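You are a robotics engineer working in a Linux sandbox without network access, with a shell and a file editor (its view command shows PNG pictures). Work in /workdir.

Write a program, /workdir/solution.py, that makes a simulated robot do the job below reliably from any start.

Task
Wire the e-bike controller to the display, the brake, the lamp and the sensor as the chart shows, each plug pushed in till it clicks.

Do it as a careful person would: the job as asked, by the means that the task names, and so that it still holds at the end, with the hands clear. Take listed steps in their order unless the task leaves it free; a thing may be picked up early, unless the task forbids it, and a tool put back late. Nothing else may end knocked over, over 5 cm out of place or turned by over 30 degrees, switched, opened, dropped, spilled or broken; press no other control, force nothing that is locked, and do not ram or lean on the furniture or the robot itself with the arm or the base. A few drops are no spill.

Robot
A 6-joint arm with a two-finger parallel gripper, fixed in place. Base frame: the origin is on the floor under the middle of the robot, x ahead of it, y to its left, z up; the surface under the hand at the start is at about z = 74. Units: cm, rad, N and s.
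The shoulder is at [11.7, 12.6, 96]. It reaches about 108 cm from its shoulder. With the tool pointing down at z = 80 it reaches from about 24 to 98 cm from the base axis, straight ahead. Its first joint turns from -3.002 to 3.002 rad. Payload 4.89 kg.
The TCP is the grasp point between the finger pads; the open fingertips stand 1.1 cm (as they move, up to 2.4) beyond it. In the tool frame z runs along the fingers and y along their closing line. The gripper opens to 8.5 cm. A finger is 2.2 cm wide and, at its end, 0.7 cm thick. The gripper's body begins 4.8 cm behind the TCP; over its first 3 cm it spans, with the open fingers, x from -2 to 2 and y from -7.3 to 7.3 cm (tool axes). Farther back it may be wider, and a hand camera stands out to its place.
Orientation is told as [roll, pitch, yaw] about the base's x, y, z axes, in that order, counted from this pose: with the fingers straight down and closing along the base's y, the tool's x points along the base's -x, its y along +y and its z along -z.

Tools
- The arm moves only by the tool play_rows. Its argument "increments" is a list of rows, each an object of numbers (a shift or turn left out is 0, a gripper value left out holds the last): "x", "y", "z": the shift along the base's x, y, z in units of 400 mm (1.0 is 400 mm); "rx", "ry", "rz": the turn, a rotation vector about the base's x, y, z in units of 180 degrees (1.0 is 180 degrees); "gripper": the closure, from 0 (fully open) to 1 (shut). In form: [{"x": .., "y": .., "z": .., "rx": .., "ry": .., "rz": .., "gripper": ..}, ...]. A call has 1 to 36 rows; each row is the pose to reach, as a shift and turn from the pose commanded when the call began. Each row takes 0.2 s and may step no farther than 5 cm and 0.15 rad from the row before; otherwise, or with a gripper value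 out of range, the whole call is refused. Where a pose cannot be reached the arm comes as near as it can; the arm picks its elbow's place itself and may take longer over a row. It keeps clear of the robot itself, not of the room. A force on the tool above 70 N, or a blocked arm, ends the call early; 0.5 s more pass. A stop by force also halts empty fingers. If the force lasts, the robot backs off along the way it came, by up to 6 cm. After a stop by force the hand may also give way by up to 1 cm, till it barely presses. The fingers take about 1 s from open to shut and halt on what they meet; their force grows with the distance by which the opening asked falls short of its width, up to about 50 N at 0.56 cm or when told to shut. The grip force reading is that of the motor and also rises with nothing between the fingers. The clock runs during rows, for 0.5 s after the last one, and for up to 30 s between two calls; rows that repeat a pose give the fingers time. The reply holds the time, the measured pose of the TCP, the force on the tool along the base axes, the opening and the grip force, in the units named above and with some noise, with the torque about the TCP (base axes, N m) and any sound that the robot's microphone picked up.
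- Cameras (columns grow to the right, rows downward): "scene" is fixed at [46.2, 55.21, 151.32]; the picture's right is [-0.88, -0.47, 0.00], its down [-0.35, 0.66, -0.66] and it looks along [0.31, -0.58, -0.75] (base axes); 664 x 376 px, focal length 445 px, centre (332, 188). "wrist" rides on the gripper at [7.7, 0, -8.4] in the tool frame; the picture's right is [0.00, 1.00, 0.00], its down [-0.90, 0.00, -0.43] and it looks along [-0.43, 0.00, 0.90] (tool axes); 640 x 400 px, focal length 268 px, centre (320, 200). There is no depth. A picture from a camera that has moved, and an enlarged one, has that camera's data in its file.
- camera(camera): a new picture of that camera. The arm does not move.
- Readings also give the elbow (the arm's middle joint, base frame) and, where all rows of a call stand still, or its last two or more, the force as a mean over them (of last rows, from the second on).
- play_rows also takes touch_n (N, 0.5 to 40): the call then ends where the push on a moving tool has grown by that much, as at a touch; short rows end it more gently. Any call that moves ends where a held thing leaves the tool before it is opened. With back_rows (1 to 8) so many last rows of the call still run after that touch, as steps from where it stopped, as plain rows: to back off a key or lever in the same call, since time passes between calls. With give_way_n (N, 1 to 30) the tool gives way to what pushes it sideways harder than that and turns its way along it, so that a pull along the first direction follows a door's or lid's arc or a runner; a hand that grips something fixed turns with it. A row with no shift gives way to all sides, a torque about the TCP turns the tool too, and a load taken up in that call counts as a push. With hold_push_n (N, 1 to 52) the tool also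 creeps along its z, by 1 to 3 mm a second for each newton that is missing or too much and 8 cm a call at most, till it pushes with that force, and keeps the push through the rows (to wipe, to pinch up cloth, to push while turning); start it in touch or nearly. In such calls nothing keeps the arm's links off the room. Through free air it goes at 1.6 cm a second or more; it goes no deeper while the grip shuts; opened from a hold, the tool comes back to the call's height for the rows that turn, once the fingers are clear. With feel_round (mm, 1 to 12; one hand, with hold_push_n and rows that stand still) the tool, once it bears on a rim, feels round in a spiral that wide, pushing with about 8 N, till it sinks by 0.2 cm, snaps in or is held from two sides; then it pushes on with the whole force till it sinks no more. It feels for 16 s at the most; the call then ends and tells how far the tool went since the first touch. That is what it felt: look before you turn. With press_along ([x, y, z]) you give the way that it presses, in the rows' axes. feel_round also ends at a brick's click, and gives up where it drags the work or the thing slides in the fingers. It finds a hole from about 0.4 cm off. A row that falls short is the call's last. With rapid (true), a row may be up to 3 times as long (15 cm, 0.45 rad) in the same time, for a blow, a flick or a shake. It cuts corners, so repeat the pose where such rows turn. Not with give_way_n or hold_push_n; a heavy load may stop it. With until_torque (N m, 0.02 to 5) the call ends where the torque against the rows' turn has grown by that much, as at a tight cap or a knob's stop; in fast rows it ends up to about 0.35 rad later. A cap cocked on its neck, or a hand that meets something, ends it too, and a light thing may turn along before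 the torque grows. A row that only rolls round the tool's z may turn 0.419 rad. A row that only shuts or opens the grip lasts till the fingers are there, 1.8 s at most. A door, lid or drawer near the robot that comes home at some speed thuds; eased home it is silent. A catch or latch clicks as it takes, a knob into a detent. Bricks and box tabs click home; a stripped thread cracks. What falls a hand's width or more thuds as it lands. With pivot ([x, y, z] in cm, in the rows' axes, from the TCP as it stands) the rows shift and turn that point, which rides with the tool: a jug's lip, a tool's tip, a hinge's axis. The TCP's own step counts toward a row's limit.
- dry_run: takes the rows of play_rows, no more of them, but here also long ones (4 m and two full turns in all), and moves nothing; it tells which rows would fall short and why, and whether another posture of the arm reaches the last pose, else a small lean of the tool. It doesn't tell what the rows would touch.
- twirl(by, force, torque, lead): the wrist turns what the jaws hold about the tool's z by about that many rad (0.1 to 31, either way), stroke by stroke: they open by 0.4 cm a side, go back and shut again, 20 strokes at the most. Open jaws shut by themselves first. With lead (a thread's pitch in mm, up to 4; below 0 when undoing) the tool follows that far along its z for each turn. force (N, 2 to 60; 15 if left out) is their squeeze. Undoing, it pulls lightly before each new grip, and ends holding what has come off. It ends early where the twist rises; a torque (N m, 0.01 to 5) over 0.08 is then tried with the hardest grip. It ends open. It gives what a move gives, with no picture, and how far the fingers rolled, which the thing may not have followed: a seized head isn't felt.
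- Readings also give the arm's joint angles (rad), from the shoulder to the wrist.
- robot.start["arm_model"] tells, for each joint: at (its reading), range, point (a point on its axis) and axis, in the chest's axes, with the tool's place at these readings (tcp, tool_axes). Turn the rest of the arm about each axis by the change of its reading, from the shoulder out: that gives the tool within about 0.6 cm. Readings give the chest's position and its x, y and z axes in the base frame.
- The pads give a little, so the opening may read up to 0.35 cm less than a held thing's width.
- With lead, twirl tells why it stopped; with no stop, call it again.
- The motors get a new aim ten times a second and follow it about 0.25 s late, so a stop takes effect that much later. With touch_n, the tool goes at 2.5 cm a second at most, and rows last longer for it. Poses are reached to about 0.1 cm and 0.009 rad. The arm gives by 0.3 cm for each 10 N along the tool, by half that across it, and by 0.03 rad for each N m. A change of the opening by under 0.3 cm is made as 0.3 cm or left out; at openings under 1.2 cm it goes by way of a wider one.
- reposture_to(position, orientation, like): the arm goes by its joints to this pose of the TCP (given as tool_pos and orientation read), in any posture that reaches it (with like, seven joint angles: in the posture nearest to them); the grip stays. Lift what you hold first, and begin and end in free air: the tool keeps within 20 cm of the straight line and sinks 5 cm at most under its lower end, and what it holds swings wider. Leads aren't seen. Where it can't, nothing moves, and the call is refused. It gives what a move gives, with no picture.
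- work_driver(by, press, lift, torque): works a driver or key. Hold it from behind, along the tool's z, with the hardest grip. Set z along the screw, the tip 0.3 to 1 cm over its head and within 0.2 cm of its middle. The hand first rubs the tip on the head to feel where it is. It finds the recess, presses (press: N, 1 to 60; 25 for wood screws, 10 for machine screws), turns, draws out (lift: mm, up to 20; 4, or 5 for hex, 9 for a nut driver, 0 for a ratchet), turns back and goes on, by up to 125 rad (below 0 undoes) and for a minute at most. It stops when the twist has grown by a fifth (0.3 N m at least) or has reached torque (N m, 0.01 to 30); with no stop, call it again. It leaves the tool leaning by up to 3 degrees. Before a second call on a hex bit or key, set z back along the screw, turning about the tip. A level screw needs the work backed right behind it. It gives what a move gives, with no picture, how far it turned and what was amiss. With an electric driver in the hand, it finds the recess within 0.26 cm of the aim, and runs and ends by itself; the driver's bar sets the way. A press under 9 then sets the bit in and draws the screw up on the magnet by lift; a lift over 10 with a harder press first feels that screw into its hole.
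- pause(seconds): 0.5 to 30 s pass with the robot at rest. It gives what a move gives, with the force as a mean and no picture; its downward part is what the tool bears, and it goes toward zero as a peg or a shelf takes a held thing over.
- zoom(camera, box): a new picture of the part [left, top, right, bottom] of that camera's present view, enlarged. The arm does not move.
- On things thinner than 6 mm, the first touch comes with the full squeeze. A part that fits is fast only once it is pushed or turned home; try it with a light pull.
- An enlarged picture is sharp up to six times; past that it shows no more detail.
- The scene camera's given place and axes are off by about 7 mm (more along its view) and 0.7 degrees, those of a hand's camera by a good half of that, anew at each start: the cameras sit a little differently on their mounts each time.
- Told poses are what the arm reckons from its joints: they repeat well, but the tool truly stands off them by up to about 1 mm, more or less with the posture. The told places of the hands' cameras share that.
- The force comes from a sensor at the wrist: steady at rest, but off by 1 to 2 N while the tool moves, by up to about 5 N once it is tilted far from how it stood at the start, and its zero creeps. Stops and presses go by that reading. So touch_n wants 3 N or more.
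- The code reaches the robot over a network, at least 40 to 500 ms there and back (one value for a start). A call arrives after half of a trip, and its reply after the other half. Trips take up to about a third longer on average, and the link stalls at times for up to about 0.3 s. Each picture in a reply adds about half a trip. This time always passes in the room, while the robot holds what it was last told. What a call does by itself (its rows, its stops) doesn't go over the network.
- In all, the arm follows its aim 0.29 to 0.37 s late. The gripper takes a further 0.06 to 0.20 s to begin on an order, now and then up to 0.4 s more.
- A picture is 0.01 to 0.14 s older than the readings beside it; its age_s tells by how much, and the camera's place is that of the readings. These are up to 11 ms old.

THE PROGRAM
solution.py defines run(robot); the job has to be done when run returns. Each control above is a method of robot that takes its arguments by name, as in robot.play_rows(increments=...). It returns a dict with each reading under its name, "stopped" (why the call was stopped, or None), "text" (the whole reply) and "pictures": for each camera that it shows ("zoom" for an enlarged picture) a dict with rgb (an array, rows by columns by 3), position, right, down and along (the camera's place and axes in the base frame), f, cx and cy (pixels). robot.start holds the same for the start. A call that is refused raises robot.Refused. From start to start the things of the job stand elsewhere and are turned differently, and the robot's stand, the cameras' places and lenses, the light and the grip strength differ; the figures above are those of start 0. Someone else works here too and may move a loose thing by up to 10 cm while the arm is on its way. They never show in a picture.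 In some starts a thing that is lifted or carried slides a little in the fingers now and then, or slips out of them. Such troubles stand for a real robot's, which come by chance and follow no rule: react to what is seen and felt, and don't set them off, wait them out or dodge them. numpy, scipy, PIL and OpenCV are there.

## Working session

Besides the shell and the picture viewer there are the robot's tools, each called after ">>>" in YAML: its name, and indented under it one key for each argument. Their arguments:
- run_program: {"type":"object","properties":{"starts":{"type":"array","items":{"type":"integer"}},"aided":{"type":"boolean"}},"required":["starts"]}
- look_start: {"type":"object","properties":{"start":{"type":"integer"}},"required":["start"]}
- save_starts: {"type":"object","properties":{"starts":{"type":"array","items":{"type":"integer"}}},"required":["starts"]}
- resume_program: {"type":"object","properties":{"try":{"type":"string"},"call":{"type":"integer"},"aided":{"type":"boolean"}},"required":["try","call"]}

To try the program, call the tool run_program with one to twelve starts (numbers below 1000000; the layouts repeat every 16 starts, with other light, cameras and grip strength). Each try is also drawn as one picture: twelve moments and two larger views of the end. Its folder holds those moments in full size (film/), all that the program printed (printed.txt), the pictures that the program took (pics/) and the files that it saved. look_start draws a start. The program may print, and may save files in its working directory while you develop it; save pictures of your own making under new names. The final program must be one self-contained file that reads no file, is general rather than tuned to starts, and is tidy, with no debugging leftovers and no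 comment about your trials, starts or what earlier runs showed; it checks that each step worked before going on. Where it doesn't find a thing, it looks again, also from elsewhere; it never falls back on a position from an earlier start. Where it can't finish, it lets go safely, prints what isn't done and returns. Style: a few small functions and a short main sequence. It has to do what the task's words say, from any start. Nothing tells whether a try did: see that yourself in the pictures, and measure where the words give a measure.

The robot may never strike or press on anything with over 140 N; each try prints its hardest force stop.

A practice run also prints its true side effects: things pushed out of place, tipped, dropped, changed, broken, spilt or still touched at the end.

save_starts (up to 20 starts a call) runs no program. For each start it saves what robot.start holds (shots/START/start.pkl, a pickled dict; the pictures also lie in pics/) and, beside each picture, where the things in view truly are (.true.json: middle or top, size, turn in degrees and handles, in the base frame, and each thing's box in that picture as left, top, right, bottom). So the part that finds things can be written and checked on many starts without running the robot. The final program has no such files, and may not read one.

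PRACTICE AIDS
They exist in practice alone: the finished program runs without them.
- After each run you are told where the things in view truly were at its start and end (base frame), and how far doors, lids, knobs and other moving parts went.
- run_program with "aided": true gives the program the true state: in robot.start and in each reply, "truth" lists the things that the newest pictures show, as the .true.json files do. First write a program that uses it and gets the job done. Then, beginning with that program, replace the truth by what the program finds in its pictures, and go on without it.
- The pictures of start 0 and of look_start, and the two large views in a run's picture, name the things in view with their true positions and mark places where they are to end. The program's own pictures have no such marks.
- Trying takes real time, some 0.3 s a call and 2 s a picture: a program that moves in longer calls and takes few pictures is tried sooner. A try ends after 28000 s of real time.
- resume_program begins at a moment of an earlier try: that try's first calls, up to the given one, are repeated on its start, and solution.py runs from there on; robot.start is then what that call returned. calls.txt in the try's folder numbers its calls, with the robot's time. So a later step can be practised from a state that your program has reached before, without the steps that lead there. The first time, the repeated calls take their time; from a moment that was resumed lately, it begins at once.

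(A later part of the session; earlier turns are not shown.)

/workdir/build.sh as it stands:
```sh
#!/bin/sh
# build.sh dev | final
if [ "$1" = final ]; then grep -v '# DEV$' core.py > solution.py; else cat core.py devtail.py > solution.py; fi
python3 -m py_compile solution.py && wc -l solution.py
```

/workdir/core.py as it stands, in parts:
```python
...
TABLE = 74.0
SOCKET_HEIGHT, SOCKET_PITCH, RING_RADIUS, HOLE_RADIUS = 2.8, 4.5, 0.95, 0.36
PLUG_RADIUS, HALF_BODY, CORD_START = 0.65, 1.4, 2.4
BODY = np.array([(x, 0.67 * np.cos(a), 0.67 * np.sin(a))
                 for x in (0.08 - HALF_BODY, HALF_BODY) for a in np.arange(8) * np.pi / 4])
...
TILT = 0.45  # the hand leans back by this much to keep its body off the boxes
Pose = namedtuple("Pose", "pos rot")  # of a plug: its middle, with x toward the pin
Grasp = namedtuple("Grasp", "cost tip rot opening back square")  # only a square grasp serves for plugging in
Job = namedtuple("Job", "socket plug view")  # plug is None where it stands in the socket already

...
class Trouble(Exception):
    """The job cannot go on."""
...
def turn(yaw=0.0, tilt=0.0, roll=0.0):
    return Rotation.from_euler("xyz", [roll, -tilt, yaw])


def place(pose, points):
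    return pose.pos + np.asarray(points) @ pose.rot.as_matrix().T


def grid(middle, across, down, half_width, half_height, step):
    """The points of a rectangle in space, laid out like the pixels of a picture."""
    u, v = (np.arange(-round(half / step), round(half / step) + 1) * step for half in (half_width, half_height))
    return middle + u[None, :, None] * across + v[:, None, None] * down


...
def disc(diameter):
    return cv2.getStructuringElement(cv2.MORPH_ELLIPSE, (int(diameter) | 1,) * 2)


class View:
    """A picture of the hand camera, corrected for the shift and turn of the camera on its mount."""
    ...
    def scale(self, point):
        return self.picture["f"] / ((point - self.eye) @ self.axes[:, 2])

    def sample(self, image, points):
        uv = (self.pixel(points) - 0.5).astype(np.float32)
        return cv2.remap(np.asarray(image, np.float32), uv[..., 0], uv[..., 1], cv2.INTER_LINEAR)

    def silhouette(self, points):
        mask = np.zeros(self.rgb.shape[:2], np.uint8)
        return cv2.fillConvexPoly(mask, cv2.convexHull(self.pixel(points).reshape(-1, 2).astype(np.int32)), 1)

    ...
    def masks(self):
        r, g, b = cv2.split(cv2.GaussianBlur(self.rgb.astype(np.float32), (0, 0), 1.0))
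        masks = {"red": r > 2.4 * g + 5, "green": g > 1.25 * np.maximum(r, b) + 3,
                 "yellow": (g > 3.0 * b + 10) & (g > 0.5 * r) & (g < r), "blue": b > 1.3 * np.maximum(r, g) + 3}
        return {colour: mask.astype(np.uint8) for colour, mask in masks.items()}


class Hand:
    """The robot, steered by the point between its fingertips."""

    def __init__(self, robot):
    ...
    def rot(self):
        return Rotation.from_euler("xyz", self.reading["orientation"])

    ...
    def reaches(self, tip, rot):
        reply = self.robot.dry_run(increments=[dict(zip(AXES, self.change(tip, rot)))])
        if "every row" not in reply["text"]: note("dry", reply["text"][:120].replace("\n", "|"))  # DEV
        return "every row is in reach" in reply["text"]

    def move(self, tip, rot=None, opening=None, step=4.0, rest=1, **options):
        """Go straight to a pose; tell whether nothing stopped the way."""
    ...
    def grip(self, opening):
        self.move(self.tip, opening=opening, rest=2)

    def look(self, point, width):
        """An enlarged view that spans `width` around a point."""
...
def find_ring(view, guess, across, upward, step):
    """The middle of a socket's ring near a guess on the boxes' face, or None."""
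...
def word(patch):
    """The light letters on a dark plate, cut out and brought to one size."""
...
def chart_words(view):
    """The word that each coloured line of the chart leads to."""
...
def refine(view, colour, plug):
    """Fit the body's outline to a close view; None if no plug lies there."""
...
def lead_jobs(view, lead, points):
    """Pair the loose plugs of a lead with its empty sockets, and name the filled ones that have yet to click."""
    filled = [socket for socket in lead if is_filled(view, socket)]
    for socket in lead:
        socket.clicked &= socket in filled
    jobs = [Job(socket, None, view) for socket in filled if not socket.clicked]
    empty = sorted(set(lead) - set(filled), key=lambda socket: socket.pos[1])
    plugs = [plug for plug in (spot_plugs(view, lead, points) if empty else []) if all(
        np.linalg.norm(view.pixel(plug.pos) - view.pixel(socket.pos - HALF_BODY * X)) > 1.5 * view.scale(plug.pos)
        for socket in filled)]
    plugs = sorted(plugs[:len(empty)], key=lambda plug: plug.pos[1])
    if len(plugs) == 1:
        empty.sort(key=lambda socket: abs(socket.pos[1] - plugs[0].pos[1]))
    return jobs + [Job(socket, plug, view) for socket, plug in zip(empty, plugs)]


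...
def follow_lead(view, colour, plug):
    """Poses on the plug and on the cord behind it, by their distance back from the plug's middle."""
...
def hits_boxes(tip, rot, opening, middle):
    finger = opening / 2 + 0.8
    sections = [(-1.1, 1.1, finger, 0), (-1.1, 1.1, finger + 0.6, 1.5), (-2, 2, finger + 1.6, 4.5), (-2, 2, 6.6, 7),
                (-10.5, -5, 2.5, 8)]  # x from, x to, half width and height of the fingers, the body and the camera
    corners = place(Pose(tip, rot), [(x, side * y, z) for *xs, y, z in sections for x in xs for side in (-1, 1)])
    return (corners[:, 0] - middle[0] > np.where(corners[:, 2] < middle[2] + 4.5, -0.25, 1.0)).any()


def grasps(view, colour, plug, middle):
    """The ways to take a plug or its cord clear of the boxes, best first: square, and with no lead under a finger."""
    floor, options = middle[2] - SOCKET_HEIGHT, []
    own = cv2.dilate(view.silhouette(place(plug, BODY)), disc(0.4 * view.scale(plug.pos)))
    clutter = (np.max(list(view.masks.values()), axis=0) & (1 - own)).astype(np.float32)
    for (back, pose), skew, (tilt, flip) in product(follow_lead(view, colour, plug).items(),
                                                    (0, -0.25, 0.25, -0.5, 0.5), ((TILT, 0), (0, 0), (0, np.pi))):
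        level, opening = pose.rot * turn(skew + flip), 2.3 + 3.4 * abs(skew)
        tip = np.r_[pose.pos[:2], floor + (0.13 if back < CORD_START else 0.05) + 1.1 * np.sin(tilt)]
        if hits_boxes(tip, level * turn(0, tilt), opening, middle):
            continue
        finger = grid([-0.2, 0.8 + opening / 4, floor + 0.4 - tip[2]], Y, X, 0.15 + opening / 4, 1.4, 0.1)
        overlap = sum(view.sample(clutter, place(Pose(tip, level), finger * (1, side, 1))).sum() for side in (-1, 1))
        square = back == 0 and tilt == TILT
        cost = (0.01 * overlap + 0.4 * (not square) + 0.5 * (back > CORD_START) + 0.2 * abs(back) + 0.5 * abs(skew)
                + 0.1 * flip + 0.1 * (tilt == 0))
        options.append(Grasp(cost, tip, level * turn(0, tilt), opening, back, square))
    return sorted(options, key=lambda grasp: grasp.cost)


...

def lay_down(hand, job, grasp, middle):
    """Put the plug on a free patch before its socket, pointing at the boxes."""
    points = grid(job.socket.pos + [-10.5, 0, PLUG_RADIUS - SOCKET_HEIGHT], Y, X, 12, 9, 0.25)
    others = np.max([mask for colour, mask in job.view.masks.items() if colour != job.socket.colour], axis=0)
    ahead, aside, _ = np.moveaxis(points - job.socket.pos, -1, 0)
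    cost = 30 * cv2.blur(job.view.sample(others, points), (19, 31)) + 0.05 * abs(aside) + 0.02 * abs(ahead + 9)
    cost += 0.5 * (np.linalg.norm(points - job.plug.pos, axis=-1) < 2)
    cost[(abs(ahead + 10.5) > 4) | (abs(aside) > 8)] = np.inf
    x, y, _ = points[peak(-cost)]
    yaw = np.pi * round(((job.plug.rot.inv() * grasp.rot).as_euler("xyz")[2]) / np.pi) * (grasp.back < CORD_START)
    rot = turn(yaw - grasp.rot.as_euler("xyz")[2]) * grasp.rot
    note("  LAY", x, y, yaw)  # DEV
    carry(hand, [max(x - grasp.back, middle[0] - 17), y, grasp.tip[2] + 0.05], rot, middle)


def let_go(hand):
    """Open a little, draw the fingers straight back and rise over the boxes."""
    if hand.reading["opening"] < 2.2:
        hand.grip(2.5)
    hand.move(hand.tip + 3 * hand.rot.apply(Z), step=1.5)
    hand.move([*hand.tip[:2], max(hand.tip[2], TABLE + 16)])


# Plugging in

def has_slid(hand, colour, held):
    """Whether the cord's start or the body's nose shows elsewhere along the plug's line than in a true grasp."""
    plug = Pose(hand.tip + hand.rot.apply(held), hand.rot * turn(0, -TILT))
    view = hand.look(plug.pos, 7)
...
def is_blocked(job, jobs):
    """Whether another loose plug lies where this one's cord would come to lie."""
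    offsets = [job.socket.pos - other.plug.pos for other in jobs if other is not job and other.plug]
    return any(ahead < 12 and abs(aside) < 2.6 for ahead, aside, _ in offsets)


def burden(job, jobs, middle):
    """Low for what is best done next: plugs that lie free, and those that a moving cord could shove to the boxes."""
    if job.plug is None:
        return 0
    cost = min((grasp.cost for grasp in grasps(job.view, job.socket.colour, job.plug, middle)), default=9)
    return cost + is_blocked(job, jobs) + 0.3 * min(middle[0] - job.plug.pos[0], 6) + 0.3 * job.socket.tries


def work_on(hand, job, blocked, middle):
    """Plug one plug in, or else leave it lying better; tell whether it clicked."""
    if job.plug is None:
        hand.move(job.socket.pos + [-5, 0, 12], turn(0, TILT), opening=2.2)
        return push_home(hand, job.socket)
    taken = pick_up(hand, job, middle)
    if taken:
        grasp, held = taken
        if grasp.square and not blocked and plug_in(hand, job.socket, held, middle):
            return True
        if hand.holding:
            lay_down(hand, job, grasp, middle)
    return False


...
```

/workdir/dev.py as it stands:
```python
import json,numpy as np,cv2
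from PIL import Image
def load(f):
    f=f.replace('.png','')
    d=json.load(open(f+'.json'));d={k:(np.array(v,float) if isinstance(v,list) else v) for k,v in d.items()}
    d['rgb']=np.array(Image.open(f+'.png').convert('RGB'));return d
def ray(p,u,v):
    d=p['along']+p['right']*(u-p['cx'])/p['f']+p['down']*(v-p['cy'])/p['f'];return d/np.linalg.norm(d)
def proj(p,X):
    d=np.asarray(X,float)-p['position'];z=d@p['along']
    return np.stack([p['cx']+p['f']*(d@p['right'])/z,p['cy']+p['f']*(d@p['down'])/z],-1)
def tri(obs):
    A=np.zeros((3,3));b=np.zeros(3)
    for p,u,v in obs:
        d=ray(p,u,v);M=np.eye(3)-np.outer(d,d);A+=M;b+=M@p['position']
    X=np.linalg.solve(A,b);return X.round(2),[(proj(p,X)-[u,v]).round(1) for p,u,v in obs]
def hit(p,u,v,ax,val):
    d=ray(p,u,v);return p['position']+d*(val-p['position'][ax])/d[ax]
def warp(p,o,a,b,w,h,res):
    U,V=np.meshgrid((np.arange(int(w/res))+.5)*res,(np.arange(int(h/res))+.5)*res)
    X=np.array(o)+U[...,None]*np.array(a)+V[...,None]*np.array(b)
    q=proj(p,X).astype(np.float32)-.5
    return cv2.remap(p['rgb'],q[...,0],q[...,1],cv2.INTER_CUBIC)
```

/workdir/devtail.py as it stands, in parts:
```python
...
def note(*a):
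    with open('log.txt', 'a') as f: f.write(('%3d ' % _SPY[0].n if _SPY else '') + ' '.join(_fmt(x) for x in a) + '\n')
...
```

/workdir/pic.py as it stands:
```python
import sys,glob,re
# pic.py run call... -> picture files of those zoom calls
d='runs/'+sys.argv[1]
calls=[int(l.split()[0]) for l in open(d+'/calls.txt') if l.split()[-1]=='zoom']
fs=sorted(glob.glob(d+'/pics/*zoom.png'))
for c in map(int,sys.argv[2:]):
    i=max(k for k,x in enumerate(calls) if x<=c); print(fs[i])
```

```bash
cd /workdir && sed -n 310,335p core.py; cat runs/022_start20/log.txt | cut -c1-220 | head -150
```

```text
    while scores.max() > 0.95:
        index, row, column = peak(scores)
        plugs.append(Pose(points[row, column], turn(yaws[index])))
        note("  spot", lead[0].colour, plugs[-1].pos, np.degrees(yaws[index]), scores.max(), truth(lead[0].colour, plugs[-1].pos))  # DEV
        scores[:, np.linalg.norm(points - plugs[-1].pos, axis=-1) < 1.8] = 0
    return plugs


def refine(view, colour, plug):
    """Fit the body's outline to a close view; None if no plug lies there."""
    mask, scale = view.masks[colour], view.scale(plug.pos)
    _, labels = cv2.connectedComponents(cv2.morphologyEx(mask, cv2.MORPH_OPEN, disc(0.65 * scale)))
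    touched = labels[view.silhouette(place(plug, 0.7 * BODY)) > 0]
    blob = cv2.dilate(np.isin(labels, touched[touched > 0]).astype(np.uint8), disc(0.4 * scale)) & mask
    if not blob.any():
        return None
    tail, nose = view.pixel(place(plug, [-X, X]))
    angles = np.arctan2(*(nose - tail)[::-1]) + np.radians(np.arange(-110, 111, 5))  # the boot hides the rear edge
    directions = np.array([np.cos(angles), np.sin(angles)])
    seen = ((cv2.findNonZero(blob)[:, 0] + 0.5) @ directions).max(axis=0)

    def moved(change):
        return Pose(plug.pos + [*change[:2], 0], plug.rot * turn(change[2]))

    def misfit(change):
        return ((view.pixel(place(moved(change), BODY)) @ directions).max(axis=0) - seen) / scale
  2 controller [86.00 -2.80 76.80] 0.81
 16 CAL 28 [-0.10 -0.00 -1.27] [-7.92 0.61 -6.97] [86.44 -3.03 76.74] 0.67 3.19
 18   ring [0.00 1.48 -0.04] 0.88
 20   ring [0.00 1.00 0.00] 0.94
 22   ring [0.00 -1.00 0.00] 0.94
 24   ring [0.00 -1.48 0.00] 0.93
 26 chart [1.00 0.00 3.00 2.00] [0.96 0.98 0.90 0.99]
 28   spot yellow [78.24 -3.58 74.59] 7.50 2.00 (TRUE [-0.14 0.08 0.01] 8 90)
 28   spot yellow [81.24 -34.48 74.59] 7.50 1.95 (TRUE [-0.04 -0.22 0.01] 6 90)
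 28   spot yellow [74.49 -4.03 74.59] -180.00 1.29 (TRUE [3.61 0.53 0.01] 8 90)
 28   spot blue [69.99 -28.18 74.59] -30.00 1.84 (TRUE [-0.19 0.08 0.11] -30 87)
 28   spot blue [80.49 -9.73 74.59] -22.50 1.78 (TRUE [-0.09 0.03 0.01] -22 90)
 30   spot red [84.24 27.67 74.59] -15.00 1.90 (TRUE [-0.04 -0.07 0.01] -19 90)
 30   spot red [77.64 8.47 74.59] -15.00 1.86 (TRUE [-0.14 -0.07 0.01] -19 90)
 30   spot green [79.74 31.42 74.59] 7.50 1.88 (TRUE [-0.24 -0.02 0.01] 5 90)
 30   spot green [82.44 0.07 74.59] 0.00 1.84 (TRUE [-0.04 0.23 0.01] 5 90)
 30 JOBS ((yellow d 1.56 False) (yellow c 1.80 False) (blue d 2.78 False) (blue c 1.79 False) (red c 1.80 False) (red d 0.66 False) (green c 1.20 False) (green d 2.80 True))
 30 DO red device 1 [-2.20 11.70 -2.15] 44.70
 34   refine [84.11 27.63 74.59] -18.76 0.01 (TRUE [-0.04 -0.07 0.01] -19 90)
 35   grasp 0.00 0 [84.11 27.63 74.55] [0.00 -0.45 -0.00] 2.30
 38   closed [-0.03 -0.05 0.01] 1.28 57.90 (-1.10 -0.70 0.30)
 42   marks red (-0.02 -0.03) (TRUE [0.04 0.05 0.04] 0 90) 1.28
 50     EVENT snap  (83.90 15.99 78.85) (-21.10 -1.20 -0.80)
 51   press 28.95 True [-0.49 0.01 -0.05] 29.60 [1.07 -0.05 0.35] (TRUE [85.00 16.00 76.80] 0 90)
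 52     eased (-7.00 -0.60 -0.10)
 57   filled? red device 1.00 True
 57   spot red [80.64 1.72 74.59] 22.50 1.93 (TRUE [-0.14 0.08 0.11] 26 90)
 57   spot red [86.64 16.12 74.59] 0.00 1.68 (TRUE [-1.64 -0.12 2.21] 0 90)
 57   spot green [79.74 31.42 74.59] 7.50 1.87 (TRUE [-0.24 -0.02 0.01] 5 90)
 57   spot green [82.59 0.22 74.59] 7.50 1.83 (TRUE [-0.19 -0.02 0.11] 8 90)
 59   spot yellow [78.09 -3.58 74.59] 7.50 2.00 (TRUE [0.01 0.08 0.01] 8 90)
 59   spot yellow [81.39 -34.48 74.59] 7.50 1.95 (TRUE [-0.19 -0.22 0.01] 6 90)
 59   spot yellow [74.49 -4.03 74.59] -180.00 1.24 (TRUE [3.61 0.53 0.01] 8 90)
 59   spot blue [69.99 -28.18 74.59] -30.00 1.85 (TRUE [-0.19 0.08 0.11] -30 87)
 59   spot blue [80.34 -9.73 74.59] -22.50 1.79 (TRUE [0.06 0.03 0.01] -22 90)
 59 JOBS ((red c 2.93 False) (green c 3.18 True) (green d 1.80 False) (yellow d 1.52 False) (yellow c 1.80 False) (blue d 2.75 False) (blue c 1.80 False))
 59 DO yellow device 1 [-5.05 0.03 -2.15] 93.60
 63   refine [81.09 -34.66 74.59] 6.05 0.02 (TRUE [-0.19 -0.22 0.01] 6 90)
 64   grasp 0.00 0 [81.09 -34.66 74.55] [0.00 -0.45 0.00] 2.30
 67   closed [-0.00 -0.04 0.03] 1.28 57.30 (-0.60 -1.60 0.50)
 71   marks yellow (-0.16 -0.17) (TRUE [0.06 -0.00 -0.01] 0 90) 1.28
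 78     EVENT snap  (83.93 -34.52 78.91) (-15.90 -0.20 -0.70)
 79   press 28.90 True [-0.48 -0.01 -0.02] 21.70 [0.74 0.08 0.12] (TRUE [85.00 -34.50 76.80] 0 90)
 80     eased (-3.20 -2.80 -1.50)
 85   filled? yellow device 1.00 True
 85   spot yellow [78.09 -3.58 74.59] 7.50 2.00 (TRUE [0.01 0.08 0.11] 7 90)
 85   spot yellow [86.19 -35.53 74.59] 0.00 1.82 (TRUE [-1.19 1.03 2.21] 0 90)
 85   spot blue [80.49 -9.73 74.59] -22.50 1.79 (TRUE [-0.09 0.03 0.11] -23 90)
 85   spot blue [72.99 -27.58 74.59] -15.00 1.76 (TRUE [-0.19 -0.02 0.11] -19 89)
 87   filled? red device 1.00 True
 87   spot red [80.64 1.72 74.59] 22.50 1.93 (TRUE [-0.14 0.08 0.11] 26 90)
 87   spot red [86.34 16.12 74.59] 0.00 1.74 (TRUE [-1.34 -0.12 2.21] 0 90)
 87   spot green [79.74 31.42 74.59] 7.50 1.89 (TRUE [-0.24 -0.02 0.01] 5 90)
 87   spot green [82.59 0.22 74.59] 7.50 1.83 (TRUE [-0.19 -0.02 0.11] 8 90)
 87 JOBS ((yellow c 1.80 False) (blue d 2.34 False) (blue c 1.79 False) (red c 2.96 False) (green c 3.14 True) (green d 1.80 False))
 87 DO blue controller 1 [-5.95 0.05 -2.15] 140.00
 91   refine [80.33 -9.67 74.59] -22.93 0.03 (TRUE [-0.09 0.03 0.11] -23 90)
 92   grasp 0.00 0 [80.33 -9.67 74.55] [0.00 -0.45 0.00] 2.30
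 95   closed [0.02 0.05 0.04] 1.28 57.90 (-0.30 -0.50 -0.30)
 99   marks blue (0.02 0.01) (TRUE [0.05 -0.02 0.06] 0 90) 1.28
106     EVENT snap  (83.83 -9.80 78.86) (-18.30 -0.90 1.30)
107   press 29.00 True [-0.47 0.00 -0.07] 22.30 [0.74 0.00 0.26] (TRUE [85.00 -9.80 76.80] 0 90)
108     eased (-5.20 -0.90 1.30)
113   filled? yellow device 1.00 True
113   spot yellow [78.24 -3.58 74.59] 7.50 2.00 (TRUE [-0.24 0.08 0.11] 8 90)
113   spot yellow [86.34 -35.53 74.59] 0.00 1.82 (TRUE [-1.34 1.03 2.21] 0 90)
113   spot yellow [74.04 -4.18 74.59] -180.00 1.34 (TRUE [3.96 0.68 0.11] 8 90)
113   filled? blue controller 1.00 True
113   spot blue [73.14 -28.48 74.59] -22.50 1.77 (TRUE [-0.04 0.18 0.11] -21 89)
113   spot blue [86.34 -9.13 74.59] 0.00 1.71 (TRUE [-1.34 -0.67 2.21] 0 90)
115   filled? red device 1.00 True
115   spot red [80.64 1.72 74.59] 22.50 1.93 (TRUE [-0.14 0.08 0.11] 26 90)
115   spot red [86.64 16.12 74.59] 0.00 1.70 (TRUE [-1.64 -0.12 2.21] 0 90)
115   spot green [79.59 31.42 74.59] 7.50 1.86 (TRUE [-0.09 -0.02 0.01] 5 90)
115   spot green [82.59 0.22 74.59] 7.50 1.82 (TRUE [-0.19 -0.02 0.11] 8 90)
115 JOBS ((yellow c 1.80 False) (blue d 2.75 False) (red c 2.98 False) (green c 3.19 True) (green d 1.80 False))
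115 DO yellow controller 1 [-8.20 1.70 -2.15] 187.70
119   refine [77.96 -3.53 74.59] 7.75 0.03 (TRUE [-0.24 0.08 0.11] 8 90)
120   grasp 0.00 0 [77.96 -3.53 74.55] [0.00 -0.45 0.00] 2.30
123   closed [0.05 0.01 -0.04] 1.28 58.30 (0.10 -0.50 -0.40)
127   marks yellow (-0.04 -0.01) (TRUE [0.06 0.05 0.01] 0 90) 1.28
133     EVENT snap  (83.85 -5.29 78.83) (-8.80 1.00 -2.50)
134   press 29.00 True [-0.52 -0.02 -0.07] 14.30 [0.50 -0.01 0.24] (TRUE [85.00 -5.30 76.80] 1 90)
135     eased (-4.10 -0.80 -0.60)
140   filled? yellow controller 1.00 True
140   filled? yellow device 1.00 True
140   filled? blue controller 1.00 True
140   spot blue [73.44 -28.63 74.59] -22.50 1.83 (TRUE [-0.04 0.13 0.11] -23 89)
140   spot blue [86.19 -9.13 74.59] 0.00 1.74 (TRUE [-1.19 -0.67 2.21] 0 90)
142   filled? red device 1.00 True
142   spot red [80.64 1.72 74.59] 22.50 1.92 (TRUE [-0.14 0.08 0.11] 26 90)
142   spot red [86.34 16.12 74.59] 0.00 1.73 (TRUE [-1.34 -0.12 2.21] 0 90)
142   spot green [79.74 31.42 74.59] 7.50 1.87 (TRUE [-0.24 -0.02 0.01] 5 90)
142   spot green [82.74 0.22 74.59] 7.50 1.84 (TRUE [-0.34 -0.02 0.11] 8 90)
142 JOBS ((blue d 2.41 False) (red c 2.97 False) (green c 3.01 True) (green d 1.80 False))
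142 DO green device 1 [-6.70 2.97 -2.15] 231.70
146   refine [79.44 31.40 74.59] 5.88 0.03 (TRUE [-0.24 -0.02 0.01] 5 90)
147   grasp 0.00 0 [79.44 31.40 74.55] [0.00 -0.45 0.00] 2.30
150   closed [-0.03 -0.01 -0.02] 1.28 58.10 (-1.10 -0.80 0.70)
154   marks green (-0.06 -0.03) (TRUE [0.04 0.06 0.04] 0 90) 1.28
162   press 28.85 False [-0.86 0.03 -0.06] 31.00 [1.07 -0.19 0.28] (TRUE [84.60 28.50 76.80] 0 90)
163     eased (-4.50 0.20 -0.70)
173     EVENT snap  (81.73 28.48 78.09) (-25.20 -1.40 -2.20)
174   press 52 True [-0.46 0.02 -0.01] 34.80 [1.18 -0.09 0.46] (TRUE [85.00 28.50 76.80] 0 91)
175     eased (-6.40 -0.10 -0.70)
180   filled? red device 1.00 True
180   spot red [80.64 1.72 74.59] 22.50 1.93 (TRUE [-0.14 0.08 0.11] 26 90)
180   spot red [86.64 16.12 74.59] 0.00 1.69 (TRUE [-1.64 -0.12 2.21] 0 90)
180   spot red [76.74 0.22 74.59] 0.00 1.12 (TRUE [3.76 1.58 0.11] 26 90)
180   filled? green device 1.00 True
180   spot green [86.49 29.47 74.59] 0.00 1.89 (TRUE [-1.49 -0.97 2.21] 0 91)
180   spot green [82.44 0.22 74.59] 7.50 1.81 (TRUE [-0.04 -0.02 0.11] 8 90)
182   filled? yellow controller 1.00 True
182   filled? yellow device 1.00 True
182   filled? blue controller 1.00 True
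182   spot blue [73.59 -28.63 74.59] -22.50 1.80 (TRUE [-0.19 0.13 0.11] -23 89)
182   spot blue [86.19 -9.13 74.59] 0.00 1.80 (TRUE [-1.19 -0.67 2.21] 0 90)
182 JOBS ((red c 2.97 False) (green c 3.37 True) (blue d 2.30 False))
182 DO blue device 1 [-12.85 -6.60 -2.15] 296.70
186   refine [73.28 -28.48 74.59] -22.93 0.04 (TRUE [-0.19 0.13 0.11] -23 89)
187   grasp 0.66 0 [73.28 -28.48 74.55] [0.00 -0.45 0.00] 2.30
189     EVENT None stopped in row 12: the force on the tool changed by as much as was asked; the commanded pose now lies on the r (72.31 -28.03 76.97) (-0.40 -0.60 1.60)
190   closed [-0.03 0.05 0.27] 1.28 57.60 (-0.10 -1.00 -0.40)
194   marks blue (0.20 0.13) (TRUE [0.15 -0.01 0.13] 0 90) 1.28
201     EVENT snap  (83.74 -22.02 79.11) (-19.40 1.20 -0.50)
202   press 29.05 True [-0.62 0.00 -0.09] 26.50 [0.87 -0.06 0.29] (TRUE [85.00 -22.00 76.80] 0 90)
203     eased (-5.80 -0.70 0.70)
208   filled? red device 1.00 True
208   spot red [80.64 1.72 74.59] 22.50 1.90 (TRUE [-0.14 0.08 0.11] 26 90)
208   spot red [86.64 16.12 74.59] 0.00 1.76 (TRUE [-1.64 -0.12 2.21] 0 90)
208   spot red [76.89 0.22 74.59] 0.00 1.03 (TRUE [3.61 1.58 0.11] 26 90)
208   filled? green device 1.00 True
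208   spot green [86.49 29.47 74.59] 0.00 1.86 (TRUE [-1.49 -0.97 2.21] 0 91)
208   spot green [82.44 0.22 74.59] 7.50 1.81 (TRUE [-0.04 -0.02 0.11] 8 90)
208 JOBS ((red c 2.93 False) (green c 3.35 True))
208 DO red controller 1 [-5.80 -2.00 -2.15] 336.60
212   refine [80.37 1.80 74.59] 25.88 0.02 (TRUE [-0.14 0.08 0.11] 26 90)
213   grasp 0.90 0 [80.37 1.80 74.55] [-0.00 -0.45 0.00] 2.30
215     EVENT None stopped in row 12: the force on the tool changed by as much as was asked; the commanded pose now lies on the r (79.41 1.29 77.44) (-0.70 -0.60 2.60)
216   closed [0.06 -0.09 1.12] 0.00 47.50 (-0.50 -0.50 8.80)
221   filled? red device 1.00 True
221   spot red [80.79 1.57 74.59] 22.50 1.90 (TRUE [-0.29 0.13 0.01] 27 90)
221   spot red [86.64 16.12 74.59] 0.00 1.73 (TRUE [-1.64 -0.12 2.21] 0 90)
221   filled? green device 1.00 True
221   spot green [86.49 29.47 74.59] 0.00 1.89 (TRUE [-1.49 -0.97 2.21] 0 91)
221   spot green [82.44 0.37 74.59] 7.50 1.86 (TRUE [-0.14 0.03 0.11] 11 90)
221 JOBS ((red c 3.57 False) (green c 3.40 True))
221 DO green controller 1 [-4.00 1.15 -2.15] 360.10
225   refine [82.28 0.42 74.59] 10.43 0.03 (TRUE [-0.14 0.03 0.11] 11 90)
226   grasp 1.71 -0.50 [82.77 0.51 74.55] [0.00 -0.45 -0.50] 4.00
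```

View /workdir/start0/pics/000_scene.png

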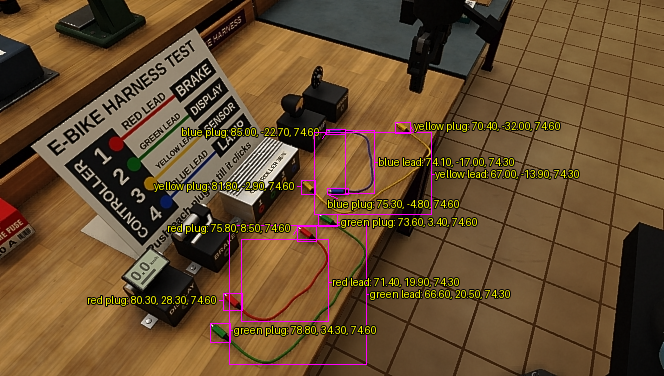

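```bash
cd /workdir && sed -n '150,260p' runs/022_start20/log.txt | grep -v 'spot\|filled' | cut -c1-260; sed -n '255,300p' runs/022_start20/calls.txt
```

```text
226   grasp 1.71 -0.50 [82.77 0.51 74.55] [0.00 -0.45 -0.50] 4.00
229   closed [0.01 0.02 0.17] 1.28 57.40 (-1.20 -0.10 2.90)
229   LAY 77.44 -3.03 0.00
237 JOBS ((red c 2.89 False) (green c 3.33 False))
237 DO red controller 2 [-6.10 -9.20 -2.15] 389.60
241   refine [79.94 -5.69 74.59] -17.48 0.18 (TRUE [-0.24 -0.12 0.11] -19 90)
242   grasp 0.81 0 [79.94 -5.69 74.55] [0.00 -0.45 -0.50] 4.00
245   closed [-0.01 0.06 0.16] 1.31 58.00 (-0.10 0.20 3.20)
248     EVENT None stopped in row 4: the force on the tool changed by as much as was asked; the commanded pose now lies on the ro (79.44 2.44 80.74) (0.70 -15.40 -2.70)
249   marks red (11.80 7.25) (TRUE [-7.26 -8.26 -3.80] -45 90) 0.26
249   LAY 77.44 3.72 0.00
252     EVENT None stopped in row 3: the force on the tool changed by as much as was asked; the commanded pose now lies on the ro (77.11 2.08 80.41) (6.10 -19.20 -3.30)
255     EVENT None stopped in row 4: the force on the tool passed its limit at 90 N (the readings are from after the stop); the c (76.01 1.92 88.21) (-0.10 0.30 -0.40)
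257 JOBS ((red c 4.07 True) (green c 2.11 False))
257 DO green controller 2 [-8.65 5.65 -2.15] 425.10
261   refine [77.51 4.56 74.59] 28.02 0.04 (TRUE [-0.19 -0.27 0.11] 27 88)
262   grasp 0.00 0 [77.51 4.56 74.55] [0.00 -0.45 -0.00] 2.30
265   closed [-0.03 0.03 0.00] 1.28 57.50 (-0.30 -0.90 -0.10)
269   marks green (0.14 0.01) (TRUE [0.10 0.04 0.12] 0 88) 1.28
276     EVENT snap  (83.88 -0.76 78.85) (-18.10 -0.50 -0.60)
277   press 28.85 True [-0.50 0.03 -0.05] 26.60 [0.80 -0.02 0.20] (TRUE [85.00 -0.80 76.80] 0 89)
278     eased (-5.80 -0.50 -0.20)
283 JOBS ((red c 3.08 False))
283 DO red controller 3 [-13.15 -9.80 -2.15] 465.80
287   refine [73.25 -5.85 74.59] -43.87 0.02 (TRUE [0.01 0.18 0.11] -43 90)
288   grasp 0.00 0 [73.25 -5.85 74.55] [0.00 -0.45 -0.00] 2.30
291   closed [0.01 0.03 0.05] 1.28 57.80 (-0.70 -1.00 -0.20)
295   marks red (-0.06 -0.11) (TRUE [-0.01 -0.00 0.09] -1 90) 1.28
302     EVENT snap  (83.88 3.72 78.90) (-15.80 0.70 0.20)
303   press 28.90 True [-0.43 0.00 -0.05] 22.30 [0.76 -0.07 0.17] (TRUE [85.00 3.70 76.80] 0 90)
304     eased (-1.80 -0.60 -0.90)
255 423.0 s play_rows
256 425.1 s play_rows
257 425.3 s zoom
258 428.8 s dry_run
259 431.0 s play_rows
260 432.5 s play_rows
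261 432.7 s zoom
262 433.0 s dry_run
263 434.5 s play_rows
264 437.8 s play_rows
265 439.9 s play_rows
266 441.6 s play_rows
267 443.7 s play_rows
268 445.8 s play_rows
269 446.1 s zoom
270 448.1 s play_rows
271 449.3 s play_rows
272 450.7 s play_rows
273 451.9 s play_rows
274 453.2 s play_rows
275 454.5 s play_rows
276 455.8 s play_rows
277 457.1 s play_rows
278 458.4 s play_rows
279 460.5 s play_rows
280 462.0 s play_rows
281 463.7 s play_rows
282 465.8 s play_rows
283 466.0 s zoom
284 467.9 s dry_run
285 470.6 s play_rows
286 472.1 s play_rows
287 472.2 s zoom
288 472.5 s dry_run
289 474.2 s play_rows
290 477.4 s play_rows
291 479.5 s play_rows
292 481.2 s play_rows
293 483.7 s play_rows
294 485.8 s play_rows
295 486.1 s zoom
296 488.0 s play_rows
297 489.3 s play_rows
298 490.6 s play_rows
299 491.9 s play_rows
300 493.2 s play_rows
```

```bash
cd /workdir && grep chart runs/022_start26/log.txt runs/022_start27/log.txt; cat chart_dev.py; for s in 26 27; do python3 pic.py 022_start$s 18 20 22 24 26; done
```

```text
runs/022_start26/log.txt: 26 chart [1.00 0.00 3.00 2.00] [0.96 0.97 0.96 0.16]
runs/022_start27/log.txt: 26 chart [1.00 0.00 3.00 2.00] [0.97 0.97 0.92 0.24]
import glob,re,sys
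from core import *
from dev import load
import core
core.note=lambda *a:None

def word(patch):
    grey = patch.mean(axis=-1)
    rows, columns = grey.shape
    dark, light = np.percentile(grey[rows // 3:-rows // 3, columns // 4:-columns // 4], (10, 90))
    _, labels = cv2.connectedComponents((grey > (dark + light) / 2).astype(np.uint8))
    letters = ~np.isin(labels, np.r_[0, labels[0], labels[-1], labels[:, 0], labels[:, -1]])
    letters = cv2.morphologyEx(letters.astype(np.uint8), cv2.MORPH_OPEN, disc(3))
    left, top, width, height = cv2.boundingRect(letters)
    if not width:
        return np.zeros((20, 80), np.float32)
    return cv2.blur(cv2.resize(letters[top:top + height, left:left + width].astype(np.float32), (80, 20), interpolation=cv2.INTER_AREA), (3, 3))

def chart_words(view):
    light = view.rgb.min(axis=-1)
    paper = cv2.blur(((light > 0.6 * view.rgb.max(axis=-1)) & (light > 60)).astype(np.float32), (1, 15)) > 0.35
    ends = []
    for mask in view.masks.values():
        _, labels = cv2.connectedComponents(mask)
        pixels = np.argwhere(labels == np.bincount(labels[paper & (mask > 0)], minlength=1).argmax())[:, ::-1]
        ends.append([pixels[abs(pixels[:, 0] - edge) < 3].mean(axis=0) for edge in (pixels[:, 0].max(), pixels[:, 0].min())])
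    rows = np.argsort(np.argsort(-np.array(ends)[:, 0, 1]))
    flat = np.array([[(-280, 80 * row + 40), (20, 80 * row + 40)] for row in rows], float)
    warp, _ = cv2.findHomography(np.reshape(ends, (8, 2)), flat.reshape(8, 2))
    column = cv2.warpPerspective(view.rgb, warp, (260, 320))
    return [column[80 * row:80 * row + 80] for row in rows]

if __name__=='__main__':
    out=[]
    for s in (2,5,7,12,15):
        log=open(f'runs/008_start{s}/log.txt').read()
        nums=[np.array(x.split(),float) for x in re.findall(r'\[([^\]]*)\]',[l for l in log.split('\n') if 'CAL' in l][0])]
        err=np.r_[nums[0],nums[1]/1000]; middle=nums[2]
        fs=sorted(glob.glob(f'runs/008_start{s}/pics/*zoom.png'))[8:12]
        labs=[]
        for f,o in zip(fs,(31.5,19,-19,-31.5)):
            v=View(load(f),err); labs.append(v.sample(v.rgb,grid(middle+[0,o,2.5],-Y,-Z,3.9,1.2,0.03)))
        row=[cv2.resize(np.clip(l*2,0,255).astype(np.uint8),(260,80)) for l in labs]
        out.append(np.vstack(row))
        for f in sorted(glob.glob(f'runs/020_start{s}/pics/*zoom.png'))[1:]:
            ws=chart_words(View(load(f),np.zeros(6)))
            S=np.array([[match(word(a),word(b)).max() for b in labs] for a in ws])
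            print(s,S.argmax(1),S.max(1).round(2),np.sort(S,1)[:,-2].round(2))
        out.append(np.vstack(ws))
    cv2.imwrite('/tmp/m.png',np.vstack([np.hstack(out[0::2]),np.hstack(out[1::2])])[...,::-1])
runs/022_start26/pics/022_zoom.png
runs/022_start26/pics/024_zoom.png
runs/022_start26/pics/027_zoom.png
runs/022_start26/pics/029_zoom.png
runs/022_start26/pics/032_zoom.png
runs/022_start27/pics/022_zoom.png
runs/022_start27/pics/024_zoom.png
runs/022_start27/pics/027_zoom.png
runs/022_start27/pics/029_zoom.png
runs/022_start27/pics/032_zoom.png
```

```bash
cd /workdir && cat > /tmp/cw.py <<'EOF'
import sys,re,glob
sys.path.insert(0,'/workdir')
from core import *
import core
from dev import load
core.note=lambda *a:None
import subprocess
rows=[]
for name in sys.argv[1:]:
    log=open(f'runs/{name}/log.txt').read()
    nums=[np.array(x.split(),float) for x in re.findall(r'\[([^\]]*)\]',[l for l in log.split('\n') if 'CAL' in l][0])]
    err=np.r_[nums[0],nums[1]/1000]; middle=nums[2]
    fs=subprocess.check_output(['python3','pic.py',name,'18','20','22','24','26']).decode().split()
    pats=[]
    orig=core.word
    def spy(p):
        w=orig(p); pats.append((p,w)); return w
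    core.word=spy
    for f,o in zip(fs,(30,18,-18,-30)):
        v=View(load(f),err); ring=find_ring(v,middle+o*Y,6.5,0.4,0.04)
        core.word(v.sample(v.rgb, grid(ring + 2.35 * Z, -Y, -Z, 3.55, 1.2, 0.03)))
    chart_words(View(load(fs[4]),err))
    core.word=orig
    for half in (pats[:4],pats[4:]):
        rows.append(np.hstack([cv2.resize(np.clip(p*1.5,0,255).astype(np.uint8),(260,80)) for p,w in half]))
        rows.append(np.hstack([cv2.resize(np.repeat(np.clip(w.reshape(20,80)*3000+100,0,255).astype(np.uint8)[...,None],3,2),(260,60)) for p,w in half]))
cv2.imwrite('/tmp/m.png',np.vstack(rows)[...,::-1])
EOF
python3 /tmp/cw.py 022_start26 022_start27
```

```text
(no output)
```

View /tmp/m.png

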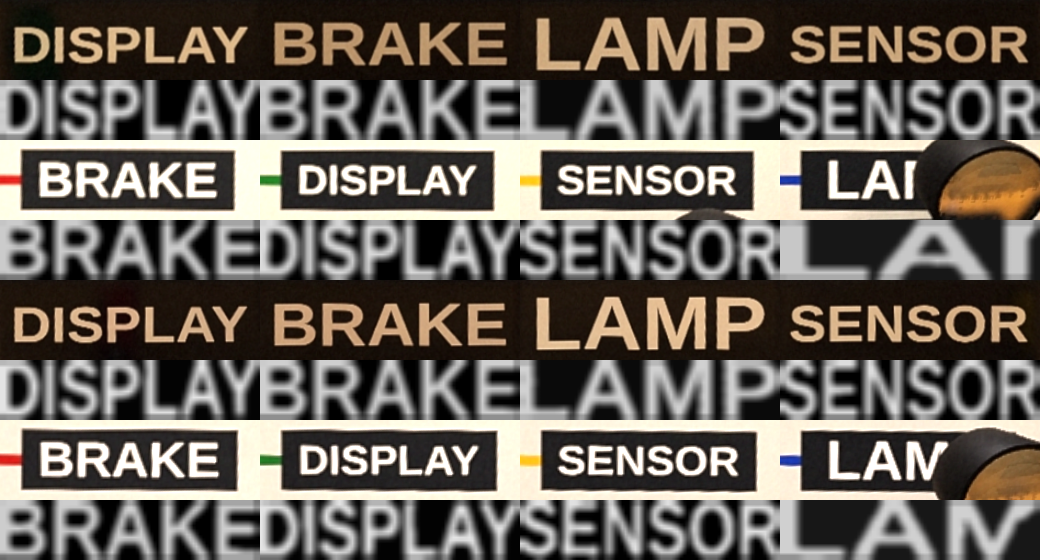

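```bash
cd /workdir && cp core.py core_v2.py && python3 - <<'EOF'
s=open('core.py').read()
def rep(a,b):
    global s
    assert s.count(a)==1,(s.count(a),a)
    s=s.replace(a,b)

rep('''Job = namedtuple("Job", "socket plug view")  # plug is None where it stands in the socket already''',
    '''Job = namedtuple("Job", "socket mate plug view")  # mate: the lead's other socket; plug: None if in the socket already''')

rep('''    jobs = [Job(socket, None, view) for socket in filled if not socket.clicked]
''','''    mate = dict(zip(lead, lead[::-1]))
    jobs = [Job(socket, mate[socket], None, view) for socket in filled if not socket.clicked]
''')
rep('''    return jobs + [Job(socket, plug, view) for socket, plug in zip(empty, plugs)]''',
    '''    return jobs + [Job(socket, mate[socket], plug, view) for socket, plug in zip(empty, plugs)]''')

a=s.index('def grasps('); b=s.index('def lay_down(')
s=s[:a]+'''def grasps(job, middle):
    """The ways to take a plug or its cord clear of the boxes, best first: square, with no other lead in the way."""
    view, colour, floor, options = job.view, job.socket.colour, middle[2] - SOCKET_HEIGHT, []
    outside = 1 - cv2.dilate(view.silhouette(place(job.plug, BODY)), disc(0.4 * view.scale(job.plug.pos)))
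    own, foreign = np.float32(view.masks[colour] & outside), np.float32(view.without(colour))
    for (back, pose), skew, (tilt, flip) in product(follow_lead(view, colour, job.plug).items(),
                                                    (0, -0.25, 0.25, -0.5, 0.5), ((TILT, 0), (0, 0), (0, np.pi))):
        level, opening = pose.rot * turn(skew + flip), 2.3 + 3.4 * abs(skew)
        tip = np.r_[pose.pos[:2], floor + (0.13 if back < CORD_START else 0.05) + 1.1 * np.sin(tilt)]
        if hits_boxes(tip, level * turn(0, tilt), opening, middle):
            continue
        jaws = grid([-0.2, 0, floor + 0.4 - tip[2]], Y, X, opening / 2 + 0.95, 1.4, 0.1)
        points = place(Pose(tip, level), jaws)
        overlap = (2 * view.sample(foreign, points) + view.sample(own, points) * (abs(jaws[..., 1]) > PLUG_RADIUS)).sum()
        square = back == 0 and tilt == TILT
        cost = (0.01 * overlap + 0.4 * (not square) + 0.5 * (back > CORD_START) + 0.2 * abs(back) + 0.5 * abs(skew)
                + 0.1 * flip + 0.1 * (tilt == 0))
        options.append(Grasp(cost, tip, level * turn(0, tilt), opening, back, square))
    return sorted(options, key=lambda grasp: grasp.cost)


def best_grasp(hand, job, middle):
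    """The best grasp within reach. Every fourth try at a plug goes for its cord, to draw it out of a tight place."""
    options = grasps(job, middle)
    if job.socket.tries % 4 == 0:
        options.sort(key=lambda grasp: grasp.back < CORD_START)
    return next((grasp for grasp in options[:25] if hand.reaches(grasp.tip, grasp.rot)), None)


def pick_up(hand, job, middle):
    """Take the job's plug, after a close look. Gives the grasp and the plug's middle in the hand, or None."""
    grasp = best_grasp(hand, job, middle)
    if grasp is None:
        return None
    hand.move(grasp.tip + 12 * Z, grasp.rot, opening=grasp.opening)
    if grasp.back < CORD_START:
        hand.move(grasp.tip + 7 * Z, grasp.rot)
        view = hand.look(job.plug.pos, 11)
        job = job._replace(view=view, plug=refine(view, job.socket.colour, job.plug))
        grasp = job.plug and best_grasp(hand, job, middle)
        if grasp is None:
            return None
    note("  grasp", grasp.cost, grasp.back, grasp.tip, (job.plug.rot.inv() * grasp.rot).as_euler("xyz"), grasp.opening)  # DEV
    hand.move(grasp.tip + 4 * Z, grasp.rot, opening=grasp.opening, rest=2)
    hand.move(grasp.tip, grasp.rot, step=0.4, touch_n=5)
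    if hand.tip[2] < grasp.tip[2] + PLUG_RADIUS:
        hand.grip(0)
    note("  closed", hand.tip - grasp.tip, hand.reading["opening"], hand.reading["gripper_force"], hand.reading["wrist_force"])  # DEV
    if not hand.holding:
        return None
    square = grasp.square and abs(hand.reading["opening"] - 2 * PLUG_RADIUS) < 0.14
    return grasp._replace(square=square), hand.rot.inv().apply(job.plug.pos - hand.tip) * (1, 0, 1)


def carry(hand, tip, rot, middle):
    """Take what is held to a pose, just over the other plugs, or back if it snags; tell whether it arrived."""
    origin, height = Pose(hand.tip, hand.rot), middle[2] + 2.8
    if (hand.move([min(hand.tip[0], middle[0] - 4), hand.tip[1], height], step=1, touch_n=10)
            and hand.move([*tip[:2], height], rot, step=1.5, touch_n=10)):
        hand.move(tip, rot, step=1, touch_n=8)
    elif hand.holding:
        note("  SNAG")  # DEV
        hand.move(*origin, step=1, touch_n=8)
        hand.grip(2.5)
    return hand.holding


'''+s[b:]

rep('''    others = np.max([mask for colour, mask in job.view.masks.items() if colour != job.socket.colour], axis=0)
    ahead, aside, _ = np.moveaxis(points - job.socket.pos, -1, 0)
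    cost = 30 * cv2.blur(job.view.sample(others, points), (19, 31)) + 0.05 * abs(aside) + 0.02 * abs(ahead + 9)
''','''    others = job.view.sample(job.view.without(job.socket.colour), points)
    ahead, aside, _ = np.moveaxis(points - job.socket.pos, -1, 0)
    cost = 30 * cv2.blur(others, (19, 31)) + 0.05 * abs(aside) + 0.02 * abs(ahead + 9)
''')
rep('''        return {colour: mask.astype(np.uint8) for colour, mask in masks.items()}
''','''        return {colour: mask.astype(np.uint8) for colour, mask in masks.items()}

    def without(self, colour):
        """The mask of all leads but one."""
        return np.max([mask for other, mask in self.masks.items() if other != colour], axis=0)
''')

a=s.index('def let_go('); b=s.index('# Plugging in')
s=s[:a]+'''def let_go(hand):
    """Open a little, draw the fingers straight back and rise over the boxes; tell whether they came free."""
    low, back = hand.tip, hand.tip + 3 * hand.rot.apply(Z)
    for opening in (2.5, 4.0, 1.7):
        hand.grip(opening)
        if hand.move(back, step=1, touch_n=15) and hand.move([*back[:2], max(back[2], TABLE + 16)], step=1.5, touch_n=15):
            return True
        note("  HOOKED")  # DEV
        hand.move(low, step=1, touch_n=8)
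    return False


'''+s[b:]

a=s.index('def burden('); b=s.index('def work_on(')
s=s[:a]+'''def burden(job, jobs, middle):
    """Low for what is best done next: a plug that lies free or close to the boxes, on a short or half-done lead.

    A lead's controller end goes first: the stiff cord would else push that plug in among its neighbours.
    """
    if job.plug is None:
        return 0
    grasp = min((grasp.cost for grasp in grasps(job, middle)), default=9)
    order = 0 if job.mate.clicked else 0.3 if job.socket.owner == "controller" else 1.3
    span, room = abs(job.socket.pos[1] - job.mate.pos[1]), min(middle[0] - job.plug.pos[0], 3)
    return grasp + order + is_blocked(job, jobs) + 0.03 * span + 0.25 * room + 0.3 * job.socket.tries


'''+s[b:]
rep('''            let_go(hand)
    raise Trouble("a plug would not go in")''','''            if not let_go(hand):
                raise Trouble("a cord hangs on the fingers")
    raise Trouble("a plug would not go in")''')
open('core.py','w').write(s)
EOF
./build.sh dev && python3 -m pyflakes core.py 2>/dev/null | grep -v "note\|truth\|Spy"
```

```text
672 solution.py
```

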